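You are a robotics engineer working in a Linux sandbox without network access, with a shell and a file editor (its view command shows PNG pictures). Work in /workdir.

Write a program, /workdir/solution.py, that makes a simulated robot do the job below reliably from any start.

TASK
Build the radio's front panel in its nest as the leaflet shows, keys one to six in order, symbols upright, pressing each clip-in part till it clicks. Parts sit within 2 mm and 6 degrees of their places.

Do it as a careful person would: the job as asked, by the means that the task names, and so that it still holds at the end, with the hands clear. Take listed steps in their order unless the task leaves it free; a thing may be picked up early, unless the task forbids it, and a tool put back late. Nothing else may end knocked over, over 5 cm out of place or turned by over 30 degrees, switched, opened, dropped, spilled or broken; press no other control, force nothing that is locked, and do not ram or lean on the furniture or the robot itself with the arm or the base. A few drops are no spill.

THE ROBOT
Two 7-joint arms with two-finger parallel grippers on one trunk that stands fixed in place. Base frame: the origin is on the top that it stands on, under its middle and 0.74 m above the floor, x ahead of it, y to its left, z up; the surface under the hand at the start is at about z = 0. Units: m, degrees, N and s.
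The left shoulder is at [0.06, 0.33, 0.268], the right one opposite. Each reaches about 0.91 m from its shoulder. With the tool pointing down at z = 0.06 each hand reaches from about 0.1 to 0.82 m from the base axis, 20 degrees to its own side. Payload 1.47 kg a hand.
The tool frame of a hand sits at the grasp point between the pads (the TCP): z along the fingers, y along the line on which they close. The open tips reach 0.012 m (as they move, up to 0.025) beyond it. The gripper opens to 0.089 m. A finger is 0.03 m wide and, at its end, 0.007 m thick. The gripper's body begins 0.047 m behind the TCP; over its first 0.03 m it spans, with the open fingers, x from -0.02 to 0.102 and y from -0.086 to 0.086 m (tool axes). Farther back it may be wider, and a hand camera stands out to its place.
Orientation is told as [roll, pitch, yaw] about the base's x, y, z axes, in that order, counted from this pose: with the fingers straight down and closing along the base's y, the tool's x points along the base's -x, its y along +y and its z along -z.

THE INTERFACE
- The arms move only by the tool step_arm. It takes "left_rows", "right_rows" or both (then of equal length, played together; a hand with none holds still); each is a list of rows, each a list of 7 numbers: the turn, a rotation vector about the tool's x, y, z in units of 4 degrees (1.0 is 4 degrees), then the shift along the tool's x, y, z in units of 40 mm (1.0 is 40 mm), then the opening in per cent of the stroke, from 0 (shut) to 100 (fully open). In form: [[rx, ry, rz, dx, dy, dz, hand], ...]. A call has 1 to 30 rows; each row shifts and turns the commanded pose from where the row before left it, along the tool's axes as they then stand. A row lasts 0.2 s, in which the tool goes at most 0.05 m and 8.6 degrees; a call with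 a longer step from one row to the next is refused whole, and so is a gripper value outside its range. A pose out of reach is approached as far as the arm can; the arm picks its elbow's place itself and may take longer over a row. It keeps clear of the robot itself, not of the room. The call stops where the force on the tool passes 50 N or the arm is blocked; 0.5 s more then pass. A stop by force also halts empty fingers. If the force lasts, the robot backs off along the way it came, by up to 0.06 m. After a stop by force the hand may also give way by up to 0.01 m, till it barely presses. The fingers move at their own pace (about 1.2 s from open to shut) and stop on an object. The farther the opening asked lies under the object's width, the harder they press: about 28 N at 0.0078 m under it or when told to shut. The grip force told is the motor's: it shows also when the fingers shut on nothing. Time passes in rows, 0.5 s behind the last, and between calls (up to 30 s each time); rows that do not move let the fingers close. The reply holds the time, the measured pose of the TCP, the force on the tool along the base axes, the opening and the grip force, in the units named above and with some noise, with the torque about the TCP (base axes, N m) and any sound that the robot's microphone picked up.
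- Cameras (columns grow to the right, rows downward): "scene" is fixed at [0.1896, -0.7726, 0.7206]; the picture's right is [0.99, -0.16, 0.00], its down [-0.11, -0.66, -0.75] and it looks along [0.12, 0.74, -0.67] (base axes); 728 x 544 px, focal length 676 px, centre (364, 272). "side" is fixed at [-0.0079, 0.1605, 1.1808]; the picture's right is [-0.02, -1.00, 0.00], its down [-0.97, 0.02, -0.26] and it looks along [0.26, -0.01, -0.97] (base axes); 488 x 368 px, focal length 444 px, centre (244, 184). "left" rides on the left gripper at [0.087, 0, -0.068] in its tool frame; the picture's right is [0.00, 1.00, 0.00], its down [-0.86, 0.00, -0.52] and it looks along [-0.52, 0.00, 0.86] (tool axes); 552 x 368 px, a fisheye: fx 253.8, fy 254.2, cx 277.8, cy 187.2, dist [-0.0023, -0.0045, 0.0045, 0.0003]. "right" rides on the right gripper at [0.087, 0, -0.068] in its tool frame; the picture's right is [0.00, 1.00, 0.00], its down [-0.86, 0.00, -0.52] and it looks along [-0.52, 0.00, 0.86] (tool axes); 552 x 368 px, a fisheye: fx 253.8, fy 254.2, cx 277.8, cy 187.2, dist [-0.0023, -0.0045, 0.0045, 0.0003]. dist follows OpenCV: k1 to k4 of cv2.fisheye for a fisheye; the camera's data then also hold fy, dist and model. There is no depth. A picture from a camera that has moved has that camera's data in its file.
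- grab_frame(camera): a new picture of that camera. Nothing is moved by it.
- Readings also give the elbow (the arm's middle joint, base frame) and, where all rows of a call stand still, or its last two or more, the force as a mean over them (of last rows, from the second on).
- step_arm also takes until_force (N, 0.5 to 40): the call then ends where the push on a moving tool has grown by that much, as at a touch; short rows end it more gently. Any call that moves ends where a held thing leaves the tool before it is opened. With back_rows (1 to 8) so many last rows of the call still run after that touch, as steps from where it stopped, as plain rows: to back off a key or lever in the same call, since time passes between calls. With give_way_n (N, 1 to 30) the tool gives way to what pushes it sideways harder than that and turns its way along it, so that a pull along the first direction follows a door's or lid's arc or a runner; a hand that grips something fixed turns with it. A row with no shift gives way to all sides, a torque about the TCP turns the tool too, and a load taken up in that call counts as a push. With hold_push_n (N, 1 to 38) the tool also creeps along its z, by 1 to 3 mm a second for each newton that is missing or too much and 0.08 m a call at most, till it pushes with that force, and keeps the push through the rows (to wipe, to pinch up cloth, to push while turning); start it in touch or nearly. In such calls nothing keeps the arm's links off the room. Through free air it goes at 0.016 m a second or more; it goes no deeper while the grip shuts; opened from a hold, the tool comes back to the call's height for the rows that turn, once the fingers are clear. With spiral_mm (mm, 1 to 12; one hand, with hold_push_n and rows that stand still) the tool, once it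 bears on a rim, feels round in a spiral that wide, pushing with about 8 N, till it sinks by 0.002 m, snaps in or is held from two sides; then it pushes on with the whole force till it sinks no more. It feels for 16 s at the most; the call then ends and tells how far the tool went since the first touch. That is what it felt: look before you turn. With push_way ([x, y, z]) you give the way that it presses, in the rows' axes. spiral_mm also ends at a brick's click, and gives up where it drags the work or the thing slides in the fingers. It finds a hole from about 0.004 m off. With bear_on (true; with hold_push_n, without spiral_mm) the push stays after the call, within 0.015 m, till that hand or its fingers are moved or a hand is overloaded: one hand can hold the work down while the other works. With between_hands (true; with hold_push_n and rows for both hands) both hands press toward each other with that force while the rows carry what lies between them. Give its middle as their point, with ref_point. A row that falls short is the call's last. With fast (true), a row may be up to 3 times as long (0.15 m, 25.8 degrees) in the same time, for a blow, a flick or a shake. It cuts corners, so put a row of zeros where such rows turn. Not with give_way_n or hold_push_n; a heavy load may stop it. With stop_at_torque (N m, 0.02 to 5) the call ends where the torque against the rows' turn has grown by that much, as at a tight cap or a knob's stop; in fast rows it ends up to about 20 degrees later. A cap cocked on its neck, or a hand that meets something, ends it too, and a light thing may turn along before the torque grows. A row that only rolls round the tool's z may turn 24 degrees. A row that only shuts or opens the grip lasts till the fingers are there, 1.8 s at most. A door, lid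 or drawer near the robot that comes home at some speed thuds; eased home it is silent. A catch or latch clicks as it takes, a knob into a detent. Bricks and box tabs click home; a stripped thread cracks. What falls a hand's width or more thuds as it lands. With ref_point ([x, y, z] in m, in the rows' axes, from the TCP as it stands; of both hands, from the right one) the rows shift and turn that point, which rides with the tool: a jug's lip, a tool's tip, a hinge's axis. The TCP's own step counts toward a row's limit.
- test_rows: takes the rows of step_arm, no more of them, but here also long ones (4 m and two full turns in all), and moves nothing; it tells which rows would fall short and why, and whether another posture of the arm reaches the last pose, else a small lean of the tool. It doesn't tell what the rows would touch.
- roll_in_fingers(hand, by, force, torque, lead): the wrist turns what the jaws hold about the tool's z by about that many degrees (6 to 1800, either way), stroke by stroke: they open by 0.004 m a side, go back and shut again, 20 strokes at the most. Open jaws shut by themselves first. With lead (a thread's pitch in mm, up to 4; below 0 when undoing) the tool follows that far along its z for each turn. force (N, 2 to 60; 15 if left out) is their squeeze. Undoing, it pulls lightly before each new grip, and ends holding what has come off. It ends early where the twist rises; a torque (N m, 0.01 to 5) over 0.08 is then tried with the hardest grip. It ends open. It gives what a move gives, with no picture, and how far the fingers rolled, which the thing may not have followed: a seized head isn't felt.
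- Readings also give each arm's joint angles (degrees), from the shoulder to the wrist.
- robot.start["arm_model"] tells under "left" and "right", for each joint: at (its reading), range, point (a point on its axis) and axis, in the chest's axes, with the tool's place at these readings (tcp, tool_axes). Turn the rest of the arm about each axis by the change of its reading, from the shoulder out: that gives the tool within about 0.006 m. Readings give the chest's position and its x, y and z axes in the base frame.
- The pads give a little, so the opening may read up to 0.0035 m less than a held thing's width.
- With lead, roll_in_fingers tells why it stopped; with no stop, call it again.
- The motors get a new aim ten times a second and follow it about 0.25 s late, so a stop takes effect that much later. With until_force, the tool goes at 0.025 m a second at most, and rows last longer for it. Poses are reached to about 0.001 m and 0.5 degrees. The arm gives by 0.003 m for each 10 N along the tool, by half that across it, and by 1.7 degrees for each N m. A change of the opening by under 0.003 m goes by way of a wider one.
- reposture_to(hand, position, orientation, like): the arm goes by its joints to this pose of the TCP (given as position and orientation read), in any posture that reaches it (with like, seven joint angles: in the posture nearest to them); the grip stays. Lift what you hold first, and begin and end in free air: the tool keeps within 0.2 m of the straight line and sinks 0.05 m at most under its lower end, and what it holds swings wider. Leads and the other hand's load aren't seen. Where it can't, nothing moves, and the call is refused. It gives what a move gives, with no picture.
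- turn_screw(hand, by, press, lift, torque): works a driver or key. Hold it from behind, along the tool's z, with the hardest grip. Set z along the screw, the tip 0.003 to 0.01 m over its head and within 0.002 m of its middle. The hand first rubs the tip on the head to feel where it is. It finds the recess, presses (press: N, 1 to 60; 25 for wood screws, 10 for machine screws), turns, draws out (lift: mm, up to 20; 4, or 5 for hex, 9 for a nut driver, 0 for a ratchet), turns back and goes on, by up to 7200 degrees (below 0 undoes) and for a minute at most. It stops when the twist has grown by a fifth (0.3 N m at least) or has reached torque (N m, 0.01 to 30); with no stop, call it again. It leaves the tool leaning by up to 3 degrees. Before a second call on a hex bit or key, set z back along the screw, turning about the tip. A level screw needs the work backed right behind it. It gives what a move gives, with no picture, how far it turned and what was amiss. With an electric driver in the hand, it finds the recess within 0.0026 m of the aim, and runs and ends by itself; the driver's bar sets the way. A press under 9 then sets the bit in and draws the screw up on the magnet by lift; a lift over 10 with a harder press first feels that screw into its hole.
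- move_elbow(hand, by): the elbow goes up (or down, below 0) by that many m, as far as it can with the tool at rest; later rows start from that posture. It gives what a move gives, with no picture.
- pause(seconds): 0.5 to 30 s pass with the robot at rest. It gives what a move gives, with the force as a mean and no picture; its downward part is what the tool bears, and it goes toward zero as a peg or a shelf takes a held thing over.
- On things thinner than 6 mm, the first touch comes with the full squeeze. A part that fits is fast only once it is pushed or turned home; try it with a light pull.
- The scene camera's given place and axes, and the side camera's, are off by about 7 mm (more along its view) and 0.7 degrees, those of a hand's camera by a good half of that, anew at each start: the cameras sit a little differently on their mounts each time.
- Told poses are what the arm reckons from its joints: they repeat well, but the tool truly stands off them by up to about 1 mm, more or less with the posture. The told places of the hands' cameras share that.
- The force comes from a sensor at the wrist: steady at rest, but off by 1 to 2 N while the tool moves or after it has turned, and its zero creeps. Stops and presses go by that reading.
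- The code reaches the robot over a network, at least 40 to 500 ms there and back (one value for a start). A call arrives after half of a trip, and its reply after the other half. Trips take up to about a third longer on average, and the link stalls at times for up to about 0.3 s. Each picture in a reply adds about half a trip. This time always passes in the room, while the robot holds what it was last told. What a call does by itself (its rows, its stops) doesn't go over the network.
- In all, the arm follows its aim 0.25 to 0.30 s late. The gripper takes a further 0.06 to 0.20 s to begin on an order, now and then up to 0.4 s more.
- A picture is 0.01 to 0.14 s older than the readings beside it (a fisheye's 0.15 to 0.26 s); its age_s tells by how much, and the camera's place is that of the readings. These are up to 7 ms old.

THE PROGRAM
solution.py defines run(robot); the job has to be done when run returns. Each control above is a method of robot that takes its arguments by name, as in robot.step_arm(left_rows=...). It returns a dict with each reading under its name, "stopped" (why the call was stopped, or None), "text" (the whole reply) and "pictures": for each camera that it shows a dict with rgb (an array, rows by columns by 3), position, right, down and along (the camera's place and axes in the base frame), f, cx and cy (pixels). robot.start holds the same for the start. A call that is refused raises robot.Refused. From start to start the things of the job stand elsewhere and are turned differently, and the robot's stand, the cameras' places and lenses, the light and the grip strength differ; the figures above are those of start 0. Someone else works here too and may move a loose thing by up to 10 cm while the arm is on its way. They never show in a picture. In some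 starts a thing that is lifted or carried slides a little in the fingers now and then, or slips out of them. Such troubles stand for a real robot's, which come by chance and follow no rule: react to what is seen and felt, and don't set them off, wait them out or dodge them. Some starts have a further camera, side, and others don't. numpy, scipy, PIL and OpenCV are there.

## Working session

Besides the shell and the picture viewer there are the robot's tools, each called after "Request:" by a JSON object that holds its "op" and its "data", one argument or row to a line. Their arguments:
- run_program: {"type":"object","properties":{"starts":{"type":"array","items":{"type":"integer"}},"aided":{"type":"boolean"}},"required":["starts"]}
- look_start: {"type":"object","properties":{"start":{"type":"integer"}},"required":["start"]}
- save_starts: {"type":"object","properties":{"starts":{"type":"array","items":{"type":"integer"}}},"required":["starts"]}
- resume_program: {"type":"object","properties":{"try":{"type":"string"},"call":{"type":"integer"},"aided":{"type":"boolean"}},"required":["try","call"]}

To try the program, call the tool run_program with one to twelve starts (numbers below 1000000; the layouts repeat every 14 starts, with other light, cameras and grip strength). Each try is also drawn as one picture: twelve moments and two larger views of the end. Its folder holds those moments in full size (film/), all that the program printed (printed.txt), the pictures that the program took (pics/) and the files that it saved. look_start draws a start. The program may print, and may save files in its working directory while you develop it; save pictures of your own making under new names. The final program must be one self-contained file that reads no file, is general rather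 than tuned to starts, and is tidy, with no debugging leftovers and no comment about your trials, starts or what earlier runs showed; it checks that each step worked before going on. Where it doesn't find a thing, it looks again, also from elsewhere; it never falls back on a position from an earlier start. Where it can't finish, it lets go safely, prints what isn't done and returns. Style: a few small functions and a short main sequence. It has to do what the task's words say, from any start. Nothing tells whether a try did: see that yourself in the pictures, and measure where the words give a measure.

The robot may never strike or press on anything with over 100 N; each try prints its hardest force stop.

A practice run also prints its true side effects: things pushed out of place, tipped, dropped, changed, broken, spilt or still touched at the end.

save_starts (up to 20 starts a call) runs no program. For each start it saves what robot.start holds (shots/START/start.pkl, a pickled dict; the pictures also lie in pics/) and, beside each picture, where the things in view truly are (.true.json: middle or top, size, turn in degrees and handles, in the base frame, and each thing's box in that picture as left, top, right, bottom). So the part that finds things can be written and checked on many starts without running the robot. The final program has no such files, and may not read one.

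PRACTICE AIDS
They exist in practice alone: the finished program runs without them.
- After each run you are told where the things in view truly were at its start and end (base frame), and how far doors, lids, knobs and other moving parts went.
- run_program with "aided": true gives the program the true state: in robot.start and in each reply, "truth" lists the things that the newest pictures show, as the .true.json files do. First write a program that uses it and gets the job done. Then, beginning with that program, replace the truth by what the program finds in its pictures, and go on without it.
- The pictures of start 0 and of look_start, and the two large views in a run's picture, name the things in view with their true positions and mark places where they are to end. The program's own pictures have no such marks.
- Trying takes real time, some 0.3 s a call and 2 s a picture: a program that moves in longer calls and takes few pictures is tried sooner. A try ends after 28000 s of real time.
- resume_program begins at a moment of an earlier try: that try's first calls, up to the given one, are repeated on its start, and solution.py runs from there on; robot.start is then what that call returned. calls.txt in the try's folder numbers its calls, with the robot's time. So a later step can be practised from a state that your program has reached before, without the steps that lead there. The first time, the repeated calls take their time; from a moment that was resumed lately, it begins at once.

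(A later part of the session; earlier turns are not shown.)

```bash
cd /workdir && ls && wc -l src/*.py && cat src/h_*.py
```

```text
an3.py
cal28.pkl
clean.py
dr.py
dv.py
ed.py
exp2.py
exp3.py
exp_head.py
glyphs.pkl
held.py
kin.py
lib0.py
m1.py
m10.py
m2.py
m3.py
m4.py
m5.py
m6.py
m7.py
m8.py
m9.py
mk.sh
mock.py
nd.sh
nestpar.pkl
nt.sh
par28b.pkl
par28cam.pkl
par28tool.pkl
pics
runs
sh.sh
shots
sol_v1.txt
solution.py
src
src_bak_0500
src_bak_0930
src_bak_v1
start0
t1.py
t10.py
t11.py
t12.py
t13.py
t14.py
t15.py
t16.py
t17.py
t18.py
t19.py
t2.py
t20.py
t21.py
t22.py
t3.py
t4.py
t5.py
t6.py
t7.py
t8.py
t9.py
tr.py
ut.py
v
vis.py
x1.py
x2.py
x3.py
x4.py
x5.py
x6.py
x7.py
x8.py
x_common.py
   78 src/a_geo.py
  179 src/b_shapes.py
  286 src/c_vision.py
  108 src/d_kin.py
  199 src/e_arm.py
  156 src/f_cell.py
  191 src/g_find.py
  338 src/h_job.py
   77 src/z_dev.py
 1612 total
# ---------------------------------------------------------------- handling

SLACK = 0.01  # the fingers open this much wider than a part


@dataclass
class Hold:
    """A way to hold a part."""

    tool: np.ndarray  # the tool's pose in the part's frame
    width: float
    cost: float
    fits: bool        # whether the part can be seated from it


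def holds(part, T):
    """The ways to take the part from above as it lies at T.  On a tipped part, they best lean toward its top."""
    face = FACES[(T @ FACES)[:, 2, 2].argmax()]
    upright = face[2, 2] > 0.5
    sides = (part.size[0], part.across) if upright else abs(part.size @ face[:3, :3])
    origin = pose(*np.multiply(part.tips, MM)) if upright else pose(*part.middle) @ face @ pose(z=(2 - sides[2] / 2) * MM)
    yaws = ANY_WAY if upright and part.turns == ANY_WAY else (0, 90, 180, 270)
    for yaw, pitch, shift in grid(yaws, (0, -15, 15, -30, 30), (0,) if yaws == ANY_WAY else (0, -0.3, 0.3)):
        length, width = sides[1::-1] if yaw % 180 else sides[:2]
        fits = upright and width == part.across and not (shift and part.clips)
        corner = np.sign(pitch) * part.size[2] * (0.8 - abs(pitch) / 75) * MM  # where the fingers' lower corner goes
        tips = origin @ pose(yaw=yaw) @ pose(shift * min(length, 100) * MM + corner)
        tips[0, 3] -= origin[0, 3] if upright and not fits else 0
        tool = tips @ turn(pitch=pitch) @ pose(-0.015 * np.sign(pitch), 0, fingertip(width * MM)) @ DOWN
        lean = abs(pitch) / part.size[2]
        if upright:
            cost = 10 * lean + 10 * abs(shift) + 20 * (not fits)
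        else:
            cost = 2 * lean + (5 - length / 10) * abs(shift) - 400 * max(apply(tool, (0.03, 0, -0.06))[2], 0)
        if width < 70:
            yield Hold(tool, width * MM, cost, fits)


def levelled(part, T):
    """The pose to grasp a part in that leans sideways on the bench: level, and as low as its lower edge."""
    if tilt(T) > 25 or apply(T, outline(part.shape))[:, 2].min() > 0.003:
        return T
    tips = pose(*np.multiply(part.tips, MM))
    return pose(z=-abs(T[2, 1]) * part.across / 2 * MM) @ T @ tips @ turn(roll=-np.degrees(T[2, 1])) @ inv(tips)


def footprint(width):
    """Points under the fingertips, in the tool frame, as they come down on either side of a part."""
    beside = width / 2 + np.linspace(0.002, 0.014, 7)
    return grid(np.linspace(-0.015, 0.015, 9), np.r_[-beside, beside], [fingertip(width)])


def roomy_holds(cell, view, part, T):
    """The holds, raised so that the fingers clear the bench and the panel, and dearer where other things are in their way."""
    level = levelled(part, T)
    choices = list(holds(part, level))
    feet = np.array([apply(level @ hold.tool, footprint(hold.width)) for hold in choices])
    clutter = np.mean(sample(view.features[..., 0], view.project(feet)) * view.sees(feet, [(part.shape, T), *cell.scene]), 1)
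    rises = np.maximum((heights(cell.built, feet) - feet[..., 2]).max(1), 0)
    extras = 25 * ramp(clutter, 0.03, 0.15) + 40 * clutter + 5000 * rises
    return [replace(hold, tool=inv(level) @ pose(z=rise) @ level @ hold.tool, cost=hold.cost + extra)
            for hold, rise, extra in zip(choices, rises, extras)]


def seatings(cell, arm, part, hold):
    """The ways to bring the part, so held, to its seat, and the tool's poses over it and when it is home."""
    homes = part.seats(arm.nest) @ hold.tool
    above = pose(z=CARRY - part.seat[2] * MM) @ homes
    return cell.reach(above, pose(z=part.entry * MM) @ homes, 0, hold.width, [arm]), above, homes


def lifted(tool, height):
    """Where the tool comes to by going up a little, and then back along its fingers to this height."""
    return pose(z=0.025) @ tool @ pose(z=(height - 0.025) / min(tool[2, 2], -0.7))


def hover(cell, part, T, choices, height):
    """Bring a hand over the part.  Gives the arm and the hold that it is ready for; after setbacks, it tries other holds."""
    tools = levelled(part, T) @ [hold.tool for hold in choices]
    costs = cell.random.normal([hold.cost for hold in choices], 3 * max(cell.setbacks - 1, 0))
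    for bump in cell.bumps:
        costs += 15 * (norm((tools - bump)[:, :3, 3], axis=1) < 0.02) * (abs(tools[:, :3, 1] @ bump[:3, 1]) > 0.9)
    above = np.array([lifted(tool, height) for tool in tools])
    ways = cell.reach(above, pose(z=0.002) @ tools, costs, choices[0].width + SLACK, cell.arms)
    ways = ((arm, i, q) for arm, i, q in ways if not choices[i].fits or seatings(cell, arm, part, choices[i])[0])
    arm, index = cell.approach(ways, above)
    arm.grip(choices[index].width + SLACK)
    return arm, choices[index]


def pick(cell, part, T, choices):
    """Take the part up with one of these holds.  Gives the arm that has it and how it holds it."""
    height = max(CARRY - apply(T, outline(part.shape))[:, 2].min(), 0.035)
    arm, hold = hover(cell, part, T, choices, height)
    now, share = refine([arm.picture()], part.shape, T, ON_BENCH, scene=cell.built)
    note(" hover", now @ pose(*part.middle), share, arm.side, hold.tool @ DOWN, hold.cost, hold.fits, part=part)
    if share < 0.45 or norm(now[:3, 3] - T[:3, 3]) > 0.004:
        cell.review(T[:3, 3], extent(part.shape) + STRAY)
        raise Trouble("it has been moved")
    now = now @ inv(T) @ levelled(part, T)
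    target = now @ hold.tool
    arm.slide(pose(z=0.025) @ target)
    arm.push(0.025, 4, 0.003)
    if arm.tool[2, 3] > target[2, 3] + (2 - min(part.tips[2], 0)) * MM:
        cell.bumps.append(target)
        arm.slide(pose(z=0.025) @ target, lifted(target, height))
        raise Trouble("the fingers met something")
    arm.grip(max(hold.width - part.squeeze * MM, 0))
    cell.map.forget(T[:3, 3], 0.012 + extent(part.shape))
    tool = inv(now) @ arm.tool
    tool[:3, 3] -= tool[:3, 1] * (tool[:3, 1] @ (tool[:3, 3] - hold.tool[:3, 3]))  # the fingers centre the part
    arm.carry(part, tool)
    arm.slide(pose(z=0.025) @ target, lifted(target, height))
    return arm, replace(hold, tool=tool)


def drag(cell, part, T):
    """With shut fingers on its top, draw a part that can't be taken where it lies into the open."""
    top = np.r_[apply(T, part.middle)[:2], apply(T, outline(part.shape))[:, 2].max()]
    away = cell.map.way_out(top, extent(part.shape) + 0.02)
    tools = np.array([pose(*top, away + yaw) @ turn(pitch=pitch) @ pose(z=fingertip(0) + 0.01) @ DOWN
                      for yaw, pitch in grid((0, 90, 180, 270), (0, -20, 20))])
    above = np.array([lifted(tool, 0.06) for tool in tools])
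    arm, index = cell.approach(cell.reach(above, tools, tilt(tools @ DOWN), 0, cell.arms), above)
    arm.grip(0)
    if not arm.slide(tools[index], pace=0.005, until_force=4) and arm.push(top[2] + 0.009, 3):
        shift = pose(yaw=away)[:3, 0] @ arm.tool[:3, :3]
        arm.rub([(0, 0, 0, *0.1 * shift)] * 10, hold_push_n=4)
    arm.slide(lifted(arm.aim, 0.07))
    cell.review(top, extent(part.shape) + 0.06)


def let_go(arm, opening):
    """Open the fingers and draw them away."""
    arm.load = []
    arm.grip(opening)
    back = arm.aim @ pose(z=min(arm.aim[2, 3] - CLEAR, -0.02))
    arm.slide(back, pose(z=max(CLEAR - back[2, 3], 0)) @ back)


def hand_over(cell, giver, part, hold):
    """Let the other hand take a tipped part by its top, if it has room to.  Gives the arm that then has it, and its hold."""
    def room(choice):
        a, b = hand_balls(choice.width + SLACK / 2), hand_balls(hold.width)
        return ball_gaps(np.c_[apply(inv(hold.tool) @ choice.tool, a[:, :3]), a[:, 3]], b).min()

    taker, back = giver.other, pose(z=-0.07)
    new = max(holds(part, np.eye(4)), key=lambda choice: min(room(choice), 0.02) - 1e-4 * choice.cost * (1 + tilt(choice.tool @ DOWN)))
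    note(" room", room(new), new.tool @ DOWN)
    if room(new) < 0.005:
        return giver, hold
    poses = np.array([twist([*cell.random.uniform((0.25, -0.15, 0.16), (0.45, 0.15, 0.3)), *spin])
                      for spin in Rotation.random(1500, cell.random).as_rotvec()])
    poses = poses[np.maximum((poses @ hold.tool)[:, 2, 2], (poses @ new.tool)[:, 2, 2]) < 0.25]
    takes = {i: q for _, i, q in cell.reach(poses @ new.tool @ back, poses @ new.tool, 0, new.width, [taker])[::-1]}
    ways = ((arm, i, q) for arm, i, q in cell.reach(poses @ hold.tool, poses @ hold.tool, 0, hold.width, [giver])
            if i in takes and ball_gaps(taker.balls(takes[i][0]), giver.balls(q)).min() > 0.03)
    _, index = cell.approach(ways, poses @ hold.tool)
    taker.grip(new.width + SLACK)
    taker.travel(takes[index][0], poses[index] @ new.tool @ back)
    taker.slide(poses[index] @ new.tool, pace=0.005, until_force=4)
    note(" taker", inv(poses[index] @ new.tool) @ taker.tool)
    if norm((inv(poses[index] @ new.tool) @ taker.tool)[:3, 3]) > 0.002:
        taker.slide(taker.aim @ back)
        return giver, hold
    taker.grip(max(new.width - part.squeeze * MM, 0))
    giver.load = []
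    giver.grip(hold.width + SLACK)
    giver.slide(giver.aim @ back)
    taker.carry(part, new.tool)
    return taker, new


def put_down(cell, arm, part, hold):
    """Put the held part on a clear place, as nearly upright as the hand can hold it there; failing that, straight down."""
    def resting(pitch):
        tool, hand = turn(pitch=pitch) @ DOWN, hand_balls(hold.width + SLACK)
        lying = tool @ inv(hold.tool)
        lowest = apply(lying, outline(part.shape))[:, 2].min()
        fall = max(lowest - min(apply(tool, hand[:, :3])[:, 2] - hand[:, 3]), 0)
        return tilt(lying) + 3000 * fall, pose(*-apply(lying, part.middle)[:2], fall - lowest) @ tool

    _, rest = min(map(resting, (0, 15, -15, 30, -30, 45, -45, 55, -55)), key=lambda way: way[0])
    places, costs = cell.map.clearings(max(extent(part.shape) + 0.025, 0.07))
    tools = np.array([pose(*place[:2], 0, yaw) @ rest for place in places for yaw in range(0, 360, 45)])
    ways = cell.reach(pose(z=CARRY) @ tools, pose(z=0.002) @ tools, 500 * np.repeat(costs, 8), hold.width, [arm])
    try:
        arm.slide(pose(z=0.025) @ tools[cell.approach(ways, pose(z=CARRY) @ tools)[1]])
    except Trouble:
        cell.mislaid = True
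    arm.push(arm.tool[2, 3] - rest[2, 3] + 0.002, 3, 0.002)
    place = apply(arm.tool @ inv(hold.tool), part.middle)
    let_go(arm, hold.width + SLACK)
    note(" put down", place, tilt(rest @ inv(hold.tool)), part=part)
    cell.review(place, extent(part.shape) + 0.05)


def press_home(arm, home, clicks):
    """Press ever harder on a part that is nearly home, till one more click is heard.  Tells whether it was."""
    for force in (15, 21, 28):
        if arm.cell.sounds.count("snap") == clicks and arm.tool[2, 3] < home[2, 3] + 0.0045:
            arm.push(0.016, force)
            note(" more", inv(home) @ arm.tool, force, arm.cell.sounds[-12:])
    return arm.cell.sounds.count("snap") > clicks


def lower(arm, part, home):
    """Bring the part down to its seat and, if it clips in, press till it clicks.  Tells whether it is home."""
    entry, clicks = pose(z=part.entry * MM) @ home, arm.cell.sounds.count("snap")
    if arm.slide(pose(z=0.004) @ entry, pace=0.005, until_force=6):
        return False
    arm.slide(entry)
    arm.push(part.entry * MM + 0.006, 9 if part.clips else 3)
    note(" down", (arm.tool - home)[:3, 3] * 1000, part=part)
    if not part.clips:
        return arm.tool[2, 3] < home[2, 3] + max(part.fall + 1.5, 4) * MM
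    if not press_home(arm, home, clicks):
        arm.rub(np.zeros((10, 6)), spiral_mm=3, hold_push_n=12)
        note(" spiral", (arm.tool - home)[:3, 3] * 1000, part=part)
    return press_home(arm, home, clicks)


def seat(cell, arm, part, hold):
    """Carry the held part to its seat, bring it home and let it go."""
    ways, above, homes = seatings(cell, arm, part, hold)
    _, index = cell.approach(ways, above)
    home = lower(arm, part, homes[index])
    if not home and arm.tool[2, 3] > homes[index][2, 3] + 0.001:
        arm.slide(above[index])
        cell.mislaid = True  # its twin may be in the way
        raise Trouble("it does not go into its seat")
    let_go(arm, hold.width + 0.0036)
    if part.fall or not home:
        tamp(cell, part)


def tamp(cell, part):
    """With shut fingers, press a part in its seat till it clicks, or rub it about till it lies flat."""
    top = part.seats(cell.nest)[0] @ pose(0, part.tips[1] * MM, part.size[2] * MM + fingertip(0))
    homes = np.array([top @ pose(yaw=yaw) @ DOWN for yaw in (0, 90, 180, 270)])
    above = pose(z=CLEAR - top[2, 3]) @ homes
    arm, index = cell.approach(cell.reach(above, homes, np.array([3, 0, 3, 0]) * part.clips, 0, cell.arms), above)
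    arm.grip(0)
    for size in (0,) if part.clips else (0.004, 0.006, 0.008, 0):
        arm.slide(pose(z=0.016) @ homes[index])
        arm.push(0.02, 3)
        note(" feel", part.name, arm.tool[2, 3] - top[2, 3], part=part)
        if arm.tool[2, 3] < top[2, 3] + 0.001 or not size:
            break
        corners = size * np.array([(0, 0), (0, 1), (0, -1), (0, 0), (1, 0), (-1, 0), (0, 0)])
        arm.rub([(0, 0, 0, *leg / 0.16, 0) for leg in np.diff(corners, axis=0) for _ in range(4)], hold_push_n=4)
    if part.clips:
        press_home(arm, top, cell.sounds.count("snap"))
    cell.mislaid = abs(arm.tool[2, 3] - top[2, 3]) > 0.002
    arm.slide(above[index])
    if cell.mislaid:
        raise Trouble(f"the {part.name} does not lie in its seat")


# ---------------------------------------------------------------- the job

def set_up(cell):
    """Find the nest and the leaflet, and learn how the hands' cameras sit."""
    cell.furnish(find_nest(cell))
    for arm in cell.arms:
        arm.grip(0.03)
    for arm in cell.arms:
        calibrate(cell, arm)
    cell.furnish(cell.arms[0].nest, find_leaflet(cell))


def attempt(cell, part):
    """Find a part, take it and seat it.  One that can't be seated as it is held is put down afresh."""
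    T, view = find(cell, part)
    errors = inv(part.seats(cell.nest)) @ T
    if part.shape is not RING and any((norm(errors[:, :2, 3], axis=1) < 0.003) & (norm(rotvec(errors), axis=1) < 0.2)):
        return tamp(cell, part)
    cell.sightings.append(apply(T, part.middle))
    choices = roomy_holds(cell, view, part, T)
    stuck = len(cell.sightings) > 2 and np.ptp(cell.sightings[-3:], axis=0).max() < 0.004
    if cell.setbacks % 2 and (stuck or min(hold.cost for hold in choices) > 100):
        drag(cell, part, T)
        raise Trouble("it is hemmed in")
    arm, hold = pick(cell, part, T, choices)
    try:
        if tilt(T) > 60:
            arm, hold = hand_over(cell, arm, part, hold)
        if not hold.fits:
            raise Trouble("it lies awkwardly")
        seat(cell, arm, part, hold)
    finally:
        if len(arm.load):
            put_down(cell, arm, part, hold)


def fit(cell, part):
    """Fit a part, starting over after each setback."""
    for cell.setbacks in range(12):
        cell.fallen = cell.setbacks >= (1 if cell.fallen else 3)
        try:
            note("== " + part.name)
            attempt(cell, part)
            note(" done", part=part)
            return cell.built.append((part.shape, part.seats(cell.nest)[0]))
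        except Trouble as trouble:
            note("TROUBLE", trouble, part=part)
            print(f"{part.name}: {trouble}")
    raise Trouble(f"the {part.name} could not be fitted")


def secure(cell, fitted):
    """If a click is missing or a clip has popped, press on the fitted parts, those near the last one first."""
    def all_fast():
        return cell.sounds.count("snap") - cell.sounds.count("pop") >= len(clipped)

    clipped = sorted((part for part in fitted if part.clips), key=lambda part: norm(np.subtract(part.seat, fitted[-1].seat)))
    for part in clipped:
        if not all_fast():
            tamp(cell, part)
    if not all_fast():
        print(f"{fitted[-1].name}: a click is missing, though every part has been pressed home")
    cell.sounds = "snap" * len(clipped)


def run(robot):
    cell, fitted = Cell(robot), []
    try:
        set_up(cell)
        for part in PARTS:
            fit(cell, part)
            secure(cell, [*fitted, part])
            fitted.append(part)
        print("The front panel is built.")
    except Trouble as trouble:
        print(f"Stopped, as {trouble}.  Not done: {', '.join(part.name for part in PARTS[len(fitted):])}.")
    for arm in cell.arms if cell.map else ():
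        with suppress(Trouble):
            arm.give_way(np.r_[cell.nest[:3, 3], 0.16])
```

```bash
cd /workdir && cat src/a_*.py src/b_*.py
```

```text
"""Builds the radio's front panel in its nest, part by part, in the leaflet's order.

A part's own frame has its origin in the middle of its underside, x to the right and y up as its
symbol is read.  Shapes are given in mm; poses are 4 x 4 matrices in m in the base frame.
"""
import functools
import itertools
from contextlib import suppress
from dataclasses import dataclass, replace

import cv2
import numpy as np
from numpy.linalg import inv, norm
from scipy.sparse.csgraph import dijkstra
from scipy.spatial.distance import cdist
from scipy.spatial.transform import Rotation

MM = 1e-3
DOWN = np.diag([-1.0, 1.0, -1.0, 1.0])  # the tool's axes with the fingers straight down
STROKE = 0.0888


# ---------------------------------------------------------------- geometry

def twist(v):
    """The pose with the shift v[:3] and the rotation vector v[3:]."""
    T = np.eye(4)
    T[:3, :3] = cv2.Rodrigues(np.array(v[3:], float))[0]
    T[:3, 3] = v[:3]
    return T


def pose(x=0.0, y=0.0, z=0.0, yaw=0.0):
    return twist([x, y, z, 0, 0, np.radians(yaw)])


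def turn(roll=0.0, pitch=0.0):
    return twist([0, 0, 0, np.radians(roll), np.radians(pitch), 0])


def apply(T, points):
    return np.asarray(points) @ T[:3, :3].T + T[:3, 3]


def rotvec(T):
    return Rotation.from_matrix(T[..., :3, :3]).as_rotvec()


def heading(v):
    return np.degrees(np.arctan2(v[..., 1], v[..., 0]))


def wrap(angle):
    return (angle + 180) % 360 - 180


def grid(*axes):
    return np.array(list(itertools.product(*axes)), float)


def fingertip(gap):
    """How far the fingertips reach beyond the TCP at this opening."""
    return np.interp(gap, [0, 0.012, 0.025, 0.0359, 0.0489, 0.0667, STROKE],
                     [0.024, 0.025, 0.025, 0.0242, 0.0229, 0.0192, 0.0121])


def tilt(T):
    return np.degrees(np.arccos(np.clip(T[..., 2, 2], -1, 1)))


def box_gaps(balls, box):
    """Each ball's distance from a box, given as (frame, lowest corner, highest corner)."""
    frame, low, high = box
    centres = apply(inv(frame), balls[..., :3])
    beyond = np.maximum(low - centres, centres - high)
    return norm(np.maximum(beyond, 0), axis=-1) + np.minimum(beyond.max(-1), 0) - balls[..., 3]


# ---------------------------------------------------------------- shapes

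BENCH = np.float32([85, 120, 155])
WHITE, GREY, BLACK, BEIGE = (185, 182, 172), (120, 118, 112), (30, 30, 33), (150, 143, 130)
RED, BLUE, NAVY, ORANGE, GREEN = (160, 35, 35), (30, 55, 130), (45, 58, 95), (210, 110, 50), (35, 85, 45)
ANY = (np.nan,) * 3  # a colour that can't be relied on


def rect(width, depth, x=0, y=0):
    return np.array([[-1, -1], [1, -1], [1, 1], [-1, 1]]) * [width / 2, depth / 2] + [x, y]


def disc(diameter, x=0, y=0):
    angles = np.arange(32) * np.pi / 16
    return np.c_[np.cos(angles), np.sin(angles)] * diameter / 2 + [x, y]


class Prism:
    """A block with a convex outline and holes, and the colours of its level and steep faces.  A shape is a list of these."""

    def __init__(self, outline, low, high, top, side=None, holes=()):
        self.loops = [loop * MM for loop in (outline, *holes)]
        self.z = np.array([low, high]) * MM
        self.top, self.side = top, side or top
        points, ways = [], []
        for loop in self.loops:
            lower, upper = (np.c_[loop, np.full(len(loop), z)] for z in self.z)
            lines = list(zip(upper, np.roll(upper, 1, 0)))
            if high - low > 0.3:
                lines += [*zip(lower, np.roll(lower, 1, 0)), *zip(lower, upper)]
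            for a, b in lines:
                count = int(norm(b - a) / (1.5 * MM)) + 1
                points.append(np.linspace(a, b, 2 * count + 1)[1::2])
                ways.append(np.tile((b - a) / norm(b - a), (count, 1)))
        self.edges = np.stack([np.vstack(points), np.vstack(ways)], 1)

    def cast(self, eye, rays):
        """How far each ray goes till it meets the block, and whether it meets its top or underside."""
        def span(loop):
            normals = (np.roll(loop, -1, 0) - loop)[:, ::-1] * [1, -1]
            rate = normals @ rays[:, :2].T + 1e-15
            t = np.sum(normals * (loop - eye[:2]), 1, keepdims=True) / rate
            return np.where(rate < 0, t, -99).max(0), np.where(rate > 0, t, 99).min(0)

        levels = (self.z[:, None] - eye[2]) / (rays[:, 2] + 1e-15)
        enter, leave = span(self.loops[0])
        enter, leave = np.maximum(enter, levels.min(0)), np.minimum(leave, levels.max(0))
        for hole in self.loops[1:]:
            a, b = span(hole)
            enter = np.where((a < enter) & (enter < b), b, enter)
        return np.where((enter < leave) & (enter > 0), enter, np.inf), enter == levels.min(0)


def trace(scene, eye, rays):
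    """The distance and the colour that each ray meets in a list of (shape, pose)."""
    depth, colour = np.full(len(rays), np.inf), np.tile(BENCH, (len(rays), 1))
    for shape, T in scene:
        local = apply(inv(T), eye), rays @ T[:3, :3]
        for prism in shape:
            distance, on_top = prism.cast(*local)
            nearer = distance < depth
            depth[nearer] = distance[nearer]
            colour[nearer] = np.where(on_top[nearer, None] == (abs(T[2, 2]) > 0.4), prism.top, prism.side)
    return depth, colour


def heights(scene, points):
    """How high the scene, or else the bench, is under each point."""
    sky = np.r_[points.reshape(-1, 3)[0, :2], 50]
    depth = trace(scene, sky, points.reshape(-1, 3) * [1, 1, 0] - sky)[0]
    return 50 * np.maximum(1 - depth, 0).reshape(points.shape[:-1])


def outline(shape):
    return np.vstack([prism.edges[:, 0] for prism in shape])


def extent(shape):
    return norm(outline(shape), axis=1).max()


def finger_shape(gap):
    y, z = gap / 2 / MM, fingertip(gap) / MM
    return [Prism(rect(width + 3, thick + 2, 0, side * (y + thick / 2)), z - far, z - near + 1, ANY)
            for side in (-1, 1) for width, thick, near, far in ((30, 7, 0, 45), (32, 15, 13, 45), (40, 90, 33, 100))
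            ] + [Prism(rect(70, 130), -100, -47, ANY)]


def key_shape(width, depth, colour):
    return [Prism(rect(width, depth), 0, 18, colour), Prism(rect(width - 1.8, depth - 1.8), 18, 19, colour)]


KEY_SEATS = [(22 * i - 55, -46) for i in range(6)]
SHAFTS = [(-96, -32), (96, -32)]
NEST = [Prism(rect(274, 163), 0, 11.3, BEIGE, ANY), Prism(rect(242, 131), 19, 20.4, GREEN),
        Prism(rect(243, 132), 11.3, 28.6, BLACK, holes=[rect(235, 124.6)]),
        Prism(rect(131.3, 19.3, 0, -46), 20.4, 26.2, WHITE, GREY, [rect(17.3, 15.3, *at) for at in KEY_SEATS]),
        *(Prism(rect(w + 4, d + 4, x, y), 20.4, top, WHITE, GREY, [rect(w, d, x, y)])
          for w, d, x, y, top in ((101, 45, 0, 16, 27.6), (29.3, 17.3, -92, 20, 26.2), (23.3, 17.3, 92, 20, 26.2))),
        *(Prism(rect(16, 26, *at), 0, 26, ANY) for at in grid((-129, 129), (-50, 50))),
        *(Prism(rect(width, width, *at), 0, top, ANY) for at in SHAFTS for width, top in ((15, 39), (7, 52)))]
GUIDE = [Prism(rect(100, 44), 0, 4, WHITE, GREY)]
DISPLAY = [Prism(rect(100, 44), 0, 13.4, WHITE, GREY), Prism(rect(98.6, 42.6), 13.4, 14, WHITE),
           Prism(rect(94.3, 33.2, 0, 2.1), 14, 14.05, NAVY), Prism(rect(40, 4.4, 0, -18), 14, 14.05, ORANGE)]
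NUMBER_KEY, POWER_KEY, EJECT_KEY = key_shape(16, 14, BLACK), key_shape(28, 16, RED), key_shape(22, 16, BLUE)
BEZEL = [Prism(rect(243, 132), 0, 5.5, BLACK, holes=[
             rect(101.6, 45.7, 0, 16), rect(127.8, 15.7, 0, -46), rect(29.6, 17.6, -92, 20), rect(23.6, 17.6, 92, 20),
             *(disc(16.5, *at) for at in SHAFTS)]),
         Prism(rect(80, 12, 0, -22), 5.5, 17, BLACK), Prism(rect(141, 15, 0, 53), 5.5, 10, BLACK, holes=[rect(137, 11, 0, 53)])]
TRIM = [Prism(rect(136, 10), 0, 12, WHITE, ANY), Prism(rect(126, 2.6), 12, 12.05, BLACK)]
RING = [Prism(disc(41), 0, 8, WHITE, ANY, [disc(35)]), Prism(disc(40), 0, 2.2, WHITE, ANY, [disc(16.7)])]
KNOB = [Prism(disc(31), 0, 18, BLACK), Prism(disc(29), 18, 19, BLACK), Prism(disc(25), 19, 19.05, WHITE, holes=[disc(21.5)])]
LEAFLET = [Prism(rect(420, 80, 0, 40), -0.1, 0, BEIGE), Prism(rect(400, 80, 0, 52), 0, 0.1, ANY),
           Prism(rect(480, 60, 0, 110), 0, 0.1, ANY)]
LEAFLET_LEAN = turn(roll=60)
LEAFLET_OUTLINE = [Prism(rect(450, 324, 0, 152), -5, 3, ANY), Prism(rect(460, 150, 0, 80), -175, 0, ANY)]
NEST_OUTLINE = [Prism(rect(277, 166), 0, 12, ANY), Prism(rect(276, 135), 12, 35, ANY)]

# The keys' symbols as pen strokes: x, y, x, y ... in tenths of a mm.
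DIGITS = [[[-23, 22, 2, 35, 2, -34], [-21, -34, 23, -34]],
          [[-21, 23, -13, 33, 0, 36, 15, 32, 21, 20, 14, 5, -12, -16, -22, -33, 22, -33]],
          [[-21, 24, -12, 34, 0, 36, 15, 32, 20, 21, 13, 7, -4, 1, 14, -4, 22, -18, 15, -32, 0, -36, -14, -32, -22, -22]],
          [[11, -35, 11, 35, 6, 35, -27, -17, 25, -17]],
          [[17, 35, -19, 35, -21, 3, 2, 9, 17, 3, 23, -13, 16, -29, -1, -35, -14, -32, -22, -23]],
          [[18, 27, 2, 36, -14, 29, -21, 8, -21, -14, -13, -31, 1, -36, 16, -30, 22, -14, 16, 2, 2, 8, -19, -2]]]
POWER = [disc(76, 0, -4)[np.arange(33) % 32], [0, 0, 0, 53]]
EJECT = [[-34, -2, 34, -2, 0, 39, -34, -2, 10, 14, 0, 22], [-40, -32, 40, -32, 40, -39, -40, -39]]


@dataclass(eq=False)
class Part:
    """A part and how it is fitted.  Lengths are in mm."""

    name: str
    shape: list
    size: tuple
    seat: tuple          # where its underside ends, in the nest's frame
    tips: tuple          # where the fingertips hold it, in its own frame
    across: float        # its width there
    entry: float         # the height over its seat from which it can meet what it fits
    turns: tuple = (0,)  # the ways round that it may sit
    symbol: list = None
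    clips: bool = True
    fall: float = 0      # how far over its seat the fingers have to let it go
    squeeze: float = 10  # how much narrower than it the fingers are told to close

    @property
    def middle(self):
        return np.array([0, 0, self.size[2] / 2 * MM])

    def seats(self, nest):
        return np.array([nest @ pose(*np.multiply(self.seat, MM), yaw) for yaw in self.turns])

    def poses(self, fineness, fallen):
        """The ways it may lie on the bench or on its rest, as far as a picture of this fineness tells them apart."""
        sweep = 180 if self.symbol else 360 / len(self.turns)
        count = 1 if self.turns == ANY_WAY else int(np.radians(sweep) * self.size[0] * MM / (3 * fineness)) + 1
        rests = [pose(), pose(z=0.01)] if self.shape is GUIDE else [pose()]
        if fallen and self.shape in (DISPLAY, BEZEL):
            rests.append(pose(z=0.014) @ turn(roll=180))
        return [pose(yaw=sweep * i / count) @ rest for rest in rests for i in range(count)]


FACES = np.array([turn(), turn(roll=90), turn(roll=-90), turn(pitch=90), turn(pitch=-90), turn(roll=180)])  # to lie on
ANY_WAY = tuple(range(0, 360, 18))
PARTS = [Part("light guide", GUIDE, (100, 44, 4), (0, 16, 20.4), (0, 0, -2.5), 44, 13, (0, 180), clips=False, fall=10.5, squeeze=4),
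         Part("display", DISPLAY, (100, 44, 14), (0, 16, 24.4), (0, 0, 5.5), 44, 6),
         *(Part(f"key {i + 1}", NUMBER_KEY, (16, 14, 19), (*at, 20.4), (6, 0, 9), 14, 9, symbol=DIGITS[i])
           for i, at in enumerate(KEY_SEATS)),
         Part("power key", POWER_KEY, (28, 16, 19), (-92, 20, 20.4), (0, 0, 9), 16, 9, symbol=POWER),
         Part("eject key", EJECT_KEY, (22, 16, 19), (92, 20, 20.4), (0, 0, 9), 16, 9, symbol=EJECT),
         Part("bezel", BEZEL, (243, 132, 17), (0, 0, 28.4), (0, -22, 10), 12, 14),
         Part("slot trim", TRIM, (136, 10, 12), (0, 53, 34.2), (0, 0, 6.5), 10, 8, (0, 180)),
         *(Part(f"{side} ring", RING, (41, 41, 8), (*at, 34), (0, 0, 1.5), 41, 8, ANY_WAY, clips=False)
           for side, at in zip(("left", "right"), SHAFTS)),
         *(Part(f"{side} knob", KNOB, (31, 31, 19), (*at, 38.5), (0, 0, 8), 31, 15, ANY_WAY)
           for side, at in zip(("left", "right"), SHAFTS))]
```

```bash
cd /workdir && cat src/c_*.py
```

```text
# ---------------------------------------------------------------- pictures

CAMERA = np.array([[0, -0.8557, -0.5175, 0.0865], [1, 0, 0, 0], [0, -0.5175, 0.8557, -0.068], [0, 0, 0, 1]])
MARGIN = 0.012  # of bare bench that is expected around a thing


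def ramp(x, low, high):
    return np.clip((x - low) / (high - low), 0, 1)


def tints(rgb):
    """How much lighter, bluer and greener than the bench a colour is."""
    r, g, b = np.moveaxis(np.log((np.maximum(rgb, 0) + 12) / (BENCH + 12)), -1, 0)
    return (r + g + b) / 3, b - r, g - (r + b) / 2


def features(rgb):
    """Per pixel: not bench, light or dark, red or blue, green.  All are zero on the bench."""
    light, blue, green = tints(rgb)
    unlike = ramp(norm([blue, 2 * green, 0.6 * (light - np.clip(light, -0.35, 0))], axis=0), 0.17, 0.37)
    kinds = [np.ones_like(light), 0.9 * ramp(light, -0.6, 0.1) - 0.45,
             ramp(-blue, 0.8, 1.3) - ramp(blue - 2 * green, 0, 0.3), ramp(green, 0.1, 0.3)]
    return np.float32(np.stack(kinds, -1) * unlike[..., None])


def balanced(rgb):
    """The picture with its colour cast and shading taken out, so that the bench has its own colour."""
    soft = cv2.GaussianBlur(rgb, (0, 0), 1.5)
    colour = BENCH
    for blue_limit, green_limit in ((0.3, 0.12), (0.2, 0.07)):
        light, blue, green = tints(soft * BENCH / colour)
        bench = (abs(blue) < blue_limit) & (abs(green) < green_limit) & (light > -0.6)
        if bench.any():
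            colour = np.median(soft[bench], 0)
    sums = np.dstack([soft * bench[..., None], bench])
    sums = cv2.blur(cv2.blur(sums, (55, 55)), (55, 55))
    return rgb * BENCH * (sums[..., 3:] + 0.03) / (sums[..., :3] + 0.03 * colour)


def sample(image, pixels, how=cv2.INTER_LINEAR):
    return cv2.remap(image, np.float32(pixels), None, how)


class View:
    """A picture from a hand's camera, and where it was taken."""

    def __init__(self, picture, tool, mount, gap, body):
        self.raw = picture["rgb"]
        self.focal = np.array([picture["f"], picture["fy"]])
        self.centre = np.array([picture["cx"], picture["cy"]]) - 0.4
        self.bend = np.r_[picture["dist"][::-1], 1]
        self.tool, self.mount, self.body = tool, mount, body
        self.hand = [(finger_shape(gap), tool)]

    @property
    @functools.lru_cache(maxsize=14)
    def rgb(self):
        return balanced(np.float32(self.raw))

    @property
    @functools.lru_cache(maxsize=14)
    def features(self):
        return features(cv2.GaussianBlur(self.rgb, (0, 0), 0.6))

    @property
    def camera(self):
        return self.tool @ self.mount

    @property
    def eye(self):
        return self.camera[:3, 3]

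    def lens(self, points):
        """Pixels of points given in the camera's frame."""
        radius = norm(points[..., :2], axis=-1, keepdims=True) + 1e-12
        angle = np.arctan2(radius, points[..., 2:])
        return self.centre + self.focal * points[..., :2] / radius * angle * np.polyval(self.bend, angle ** 2)

    def project(self, points):
        return self.lens(apply(inv(self.camera), points))

    def rays(self, pixels):
        """Directions of pixels in the camera's frame."""
        flat = (pixels - self.centre) / self.focal
        angle = radius = norm(flat, axis=-1, keepdims=True) + 1e-12
        for _ in range(4):
            angle = radius / np.polyval(self.bend, angle ** 2)
        return np.concatenate([flat / radius * np.sin(angle), np.cos(angle)], -1)

    def inside(self, pixels):
        size = np.array(self.rgb.shape[1::-1])
        return ((pixels > 4) & (pixels < size - 5)).all(-1) & (norm(pixels - self.centre, axis=-1) < 0.475 * size[0])

    def sees(self, points, scene=()):
        """Which points are in the picture, on a line to the bench that misses the robot and the scene."""
        seen = self.inside(self.project(points))
        rays = points[seen] - self.eye
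        rays *= -self.eye[2] / rays[:, 2:]
        free, lengths = trace([*self.hand, *scene], self.eye, rays)[0] > 1, np.sum(rays ** 2, 1)
        for centre, radius in zip(self.body[:, :3] - self.eye, self.body[:, 3]):
            nearest = np.clip(rays @ centre / lengths, 0, 1)
            free &= nearest * (nearest * lengths - 2 * rays @ centre) + centre @ centre > radius ** 2
        seen[seen] = free
        return seen

    def edges(self, shape, T, reach, scene=()):
        """Where the edges of a shape, at T in the camera's frame, are found within reach pixels."""
        points, ways = np.vstack([prism.edges for prism in shape]).swapaxes(0, 1)
        shown = self.inside(self.lens(apply(T, points)))
        points, ways = points[shown], ways[shown]
        pixels = self.lens(apply(T, points))
        across = (self.lens(apply(T, points + 1e-5 * ways)) - pixels)[:, ::-1] * [-1, 1]
        across /= norm(across, axis=1, keepdims=True) + 1e-12
        beside = pixels[:, None] + np.c_[[-1.5, -0.03, 0.03, 1.5]] * across[:, None]
        rays = self.rays(beside.reshape(-1, 2)) @ self.camera[:3, :3].T
        depth, colour = trace([(shape, self.camera @ T), *self.hand, *scene], self.eye, rays)
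        jumps = np.diff(colour.reshape(-1, 4, 3), axis=1)
        sizes = norm(jumps, axis=2)
        plain = (sizes[:, 1] > 25) & (sizes[:, 0] + sizes[:, 2] < 1)
        plain &= depth.reshape(-1, 4)[:, 1:3].min(1) > norm(apply(T, points), axis=1) - 0.5 * MM
        points, pixels, across = points[plain], pixels[plain], across[plain]
        offset, strength = self.steepest(pixels, across, jumps[plain, 1] / sizes[plain, 1:2], reach)
        return points, pixels + offset[:, None] * across, across, ramp(strength, 3, 20)

    def steepest(self, pixels, across, contrast, reach):
        """Where, on a short line through each pixel, the colour changes fastest in the expected way."""
        if not len(pixels):
            return np.zeros(0), np.zeros(0)
        steps = np.arange(-reach - 0.5, reach + 0.51, 0.25)
        colours = sample(self.rgb, pixels[:, None] + steps[:, None] * across[:, None], cv2.INTER_CUBIC)
        profile = np.einsum("nsc,nc->ns", colours, contrast)
        slope = profile[:, 4:] - profile[:, :-4]
        best = slope[:, 1:-1].argmax(1) + 1
        before, peak, after = (slope[np.arange(len(best)), best + k] for k in (-1, 0, 1))
        offset = steps[best + 2] + 0.125 * np.clip((before - after) / (before - 2 * peak + after - 1e-6), -1, 1)
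        bleed = 0.25 * np.sign(contrast.sum(1))  # light bleeds into the darker side
        return offset + bleed, np.where(peak >= np.maximum(before, after), peak, 0)


def fit_edges(views, shape, place, spread, reaches, scene=(), start=0):
    """The numbers x, each about as large as its spread, that lay the shape's edges on those seen.

    place(x) gives the shape's pose in each view's camera frame.  The share of edges found is returned too.
    """
    def misfit(x):
        return np.concatenate([np.sum((view.lens(apply(T, points)) - pixels) * across, 1)
                               for view, T, (points, pixels, across, _) in zip(views, place(x * spread), found)])

    x, unit = start / (spread + 1e-12), np.eye(len(spread))
    for reach in reaches:
        found = [view.edges(shape, T, reach, scene) for view, T in zip(views, place(x * spread))]
        strength = np.concatenate([edges[3] for edges in found])
        before = error = misfit(x)
        J = np.transpose([misfit(x + 1e-3 * e) - before for e in unit]) / 1e-3
        for power in (1, 1, 2, 2, 2, 2):
            weight = 4 * strength / (1 + (4 * error / reach) ** 2) ** power
            step = -np.linalg.solve(J.T @ (J * weight[:, None]) + unit, J.T @ (weight * before) + x)
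            error = before + J @ step
        x = x + step
    return x * spread, np.sum((abs(error) < 0.8) & (strength > 0)) / (len(error) + 3)


def refine(views, shape, T, spread, reaches=(5, 5, 4, 3, 2, 1.5), scene=()):
    """The pose near T whose edges fit the views.  spread: mm and degrees along and about the base's axes."""
    def moved(x):
        return pose(*T[:3, 3]) @ twist(x) @ pose(*-T[:3, 3]) @ T

    x, share = fit_edges(views, shape, lambda x: [inv(view.camera) @ moved(x) for view in views],
                         np.r_[np.multiply(spread[:3], MM), np.radians(spread[3:])], reaches, scene)
    return moved(x), share


def patch(frame, half, cell):
    """A square of points in the frame's x-y plane, as rows (y) by columns (x)."""
    steps = cell * np.arange(-round(half / cell), round(half / cell) + 1)
    return apply(frame, np.stack(np.meshgrid(steps, steps, [0]), -1)[:, :, 0])


def likeness(seen, known, shape, T, points, eye):
    """How well, from 0 to 1, each window of the seen features looks like the shape as it shows on the points from eye."""
    drawn = features(trace([(shape, T)], eye, (points - eye).reshape(-1, 3))[1].reshape(points.shape))
    margin = np.ones([2 * round(MARGIN / norm(points[0, 1] - points[0, 0])) + 1] * 2)
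    counts = cv2.dilate(np.float32(drawn[..., 0] > 0), margin) * ~np.isnan(drawn[..., 0])
    drawn, seen = np.nan_to_num(drawn), seen * known[..., None]
    power = np.sum(drawn ** 2, -1)
    both = cv2.matchTemplate(np.dstack([np.sum(seen ** 2, -1), known]), np.dstack([counts, 0.8 * power]), cv2.TM_CCORR)
    return 2 * cv2.matchTemplate(seen, drawn, cv2.TM_CCORR) / (both + 0.2 * power.sum())


def match(view, shape, poses, middle, radius, cell, scene=()):
    """The best fit, within radius of middle, of the shape in any of the poses (given about x = y = 0)."""
    places, window = patch(pose(*middle), radius, cell), patch(pose(*middle), 1.1 * extent(shape) + MARGIN, cell)
    points = patch(pose(*middle), cell * (len(places) // 2 + len(window) // 2), cell)
    seen, known = sample(view.features, view.project(points)), view.sees(points, scene)
    scores = np.array([likeness(seen, known, shape, pose(*middle[:2]) @ T, window, view.eye) for T in poses])
    best, row, column = np.unravel_index(scores.argmax(), scores.shape)
    return pose(*places[row, column, :2]) @ poses[best], scores.max()


def evidence(view, shape, points, scene):
    """From -1 to 1, how much better the shape's colours explain what is seen on the points than the scene does."""
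    seen = sample(view.features, view.project(points))
    drawn = features(trace(scene, view.eye, (points - view.eye).reshape(-1, 3))[1].reshape(points.shape))
    unlike = np.min([norm(seen - features(np.float32(prism.top)), axis=-1) for prism in shape], 0)
    return np.float32(np.nan_to_num(ramp(norm(seen - drawn, axis=-1), 0.2, 0.8) - ramp(unlike, 0.3, 0.9)) * view.sees(points))


def facing(view, T):
    return (view.eye - T[:3, 3]) @ T[:3, 2] / norm(view.eye - T[:3, 3])


def mismatch(view, shape, T):
    """How far the colours seen on the shape are from its own."""
    points = apply(T, outline(shape)[::3] * [[[0.3]], [[0.6]], [[0.9]]])
    depth, colour = trace([(shape, T)], view.eye, (points - view.eye).reshape(-1, 3))
    errors = norm(sample(view.features, view.project(points)).reshape(-1, 4) - features(colour), axis=1)
    return np.mean(np.nan_to_num(errors, nan=0.3) * (depth < np.inf) * view.sees(points).ravel())


def marking(view, part, T):
    """How clearly, from 0 to 1, the view shows print on the part's top.  Half, if it can't show the top."""
    top = apply(T, grid(*(np.linspace(-0.3, 0.3, 15) * side for side in part.size[:2]), part.size[2:]) * MM)
    if facing(view, T) < 0.15:
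        return 0.5
    return ramp(np.ptp(np.percentile(tints(sample(view.rgb, view.project(top[None])))[0], (5, 95))), 0.3, 0.8)


def hunt(views, part, frame, spans, scene, random):
    """Rough poses, within spans of the frame's origin, that lay the part on what the views show of its colours.

    Random poses are bred for this; the best is given with its like-shaped turns, and how well it does from -1 to 1.
    """
    def lookup(image, points):
        return sample(image, points[..., :2] / cell + len(image) // 2)

    def cover(points):
        shown = np.array([lookup(image, eye + (points - eye) * eye[2] / (eye[2] - points[..., 2:])) for image, eye in zip(images, eyes)])
        return shown[..., :solid].mean((0, 2)) - np.maximum(shown[..., solid:].min(0), 0).mean(1)

    cell = np.clip((max(spans) + extent(part.shape)) / 100, 0.0007, 0.002)
    plane = patch(frame, max(spans) + extent(part.shape) + 0.02, cell)
    ground = np.float32(heights(scene, plane) - frame[2, 3])
    images = [evidence(view, part.shape, plane, scene) for view in views]
    eyes = apply(inv(frame), [view.eye for view in views])
    spots = grid(*(np.linspace(-0.46, 0.46, 6 + side // 12) * side for side in part.size[:2]), [0]) * MM
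    spots[:, 2] = heights([(part.shape, np.eye(4))], spots)
    spots = np.vstack([spots[spots[:, 2] > 0] * (1, 1, level) for level in (0.05, 0.95)]) - part.middle
    around = np.delete(grid(*[(-1, 0, 1)] * 3), 13, 0) * (np.array(part.size) / 2 + 3) * MM
    solid, spots = len(spots), np.vstack([spots, around])
    # The genes: x, y, height over the ground, yaw, pitch, roll, face.
    low, high = np.array([*np.negative(spans), 0, -360, -45, -45, 0]), np.array([*spans, 0.02, 360, 45, 45, 5.99])
    genes = random.uniform(low, high, (4000, 7)) * [1, 1, 0.5, 0.5, 0.2, 0.2, 1]
    for spread in np.geomspace(1, 0.08, 14):
        turns = Rotation.from_euler("ZYX", genes[:, 3:6], degrees=True).as_matrix() @ FACES[np.int32(genes[:, 6]), :3, :3]
        places = genes[:, None, :3] * [1, 1, 0]
        points = spots @ turns.swapaxes(1, 2)
        places[:, 0, 2] = (lookup(ground, points + places) - points[..., 2])[:, :solid].max(1) + genes[:, 2]
        scores = cover(points + places) - 3 * genes[:, 2] - 0.002 * norm(genes[:, 4:6], axis=1)
        best, genes = scores.argmax(), genes[np.argsort(-scores)[:50]]
        steps = random.normal(size=(500, 7)) * [0.008, 0.008, 0.005, 20, 12, 12, 0] * spread
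        genes = np.vstack([genes, np.clip(np.repeat(genes, 10, 0) + steps, low, high)])
    T = pose(*places[best, 0])
    T[:3, :3] = turns[best]
    variants = np.array([pose(yaw=yaw) @ face for yaw in (0, 90, 180, 270) for face in FACES])
    alike = abs(abs(variants[:, :3, :3] @ part.size) - part.size).max(1) < 7
    return frame @ T @ variants[alike] @ pose(*-part.middle), cover((points + places)[[best]])[0]


def read_symbol(view, T, parts):
    """Guesses, best first, of which key stands at T: how well its symbol fits, the key and its pose."""
    def detail(image):
        return image - cv2.GaussianBlur(image, (0, 0), 9)

    guesses = []
    for yaw in (0, 90, 180, 270):
        top = patch(T @ pose(z=0.019, yaw=yaw), 0.0075, 0.0001)
        seen = detail(cv2.GaussianBlur(sample(view.rgb, view.project(top), cv2.INTER_CUBIC).mean(-1), (0, 0), 2))
        for part in parts:
            drawn = np.zeros((151, 151), np.float32)
            cv2.polylines(drawn, [np.int32(np.reshape(stroke, (-1, 2)) + 75.5) for stroke in part.symbol], False, 1, 15)
            scores = cv2.matchTemplate(seen[10:-10, 10:-10], detail(cv2.GaussianBlur(drawn, (0, 0), 5))[28:-28, 28:-28], cv2.TM_CCOEFF_NORMED)
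            _, score, _, at = cv2.minMaxLoc(scores)
            guesses.append((score, part, T @ pose(yaw=yaw) @ pose(*np.subtract(at, 18) * 0.0001)))
    return sorted(guesses, key=lambda guess: -guess[0])
```

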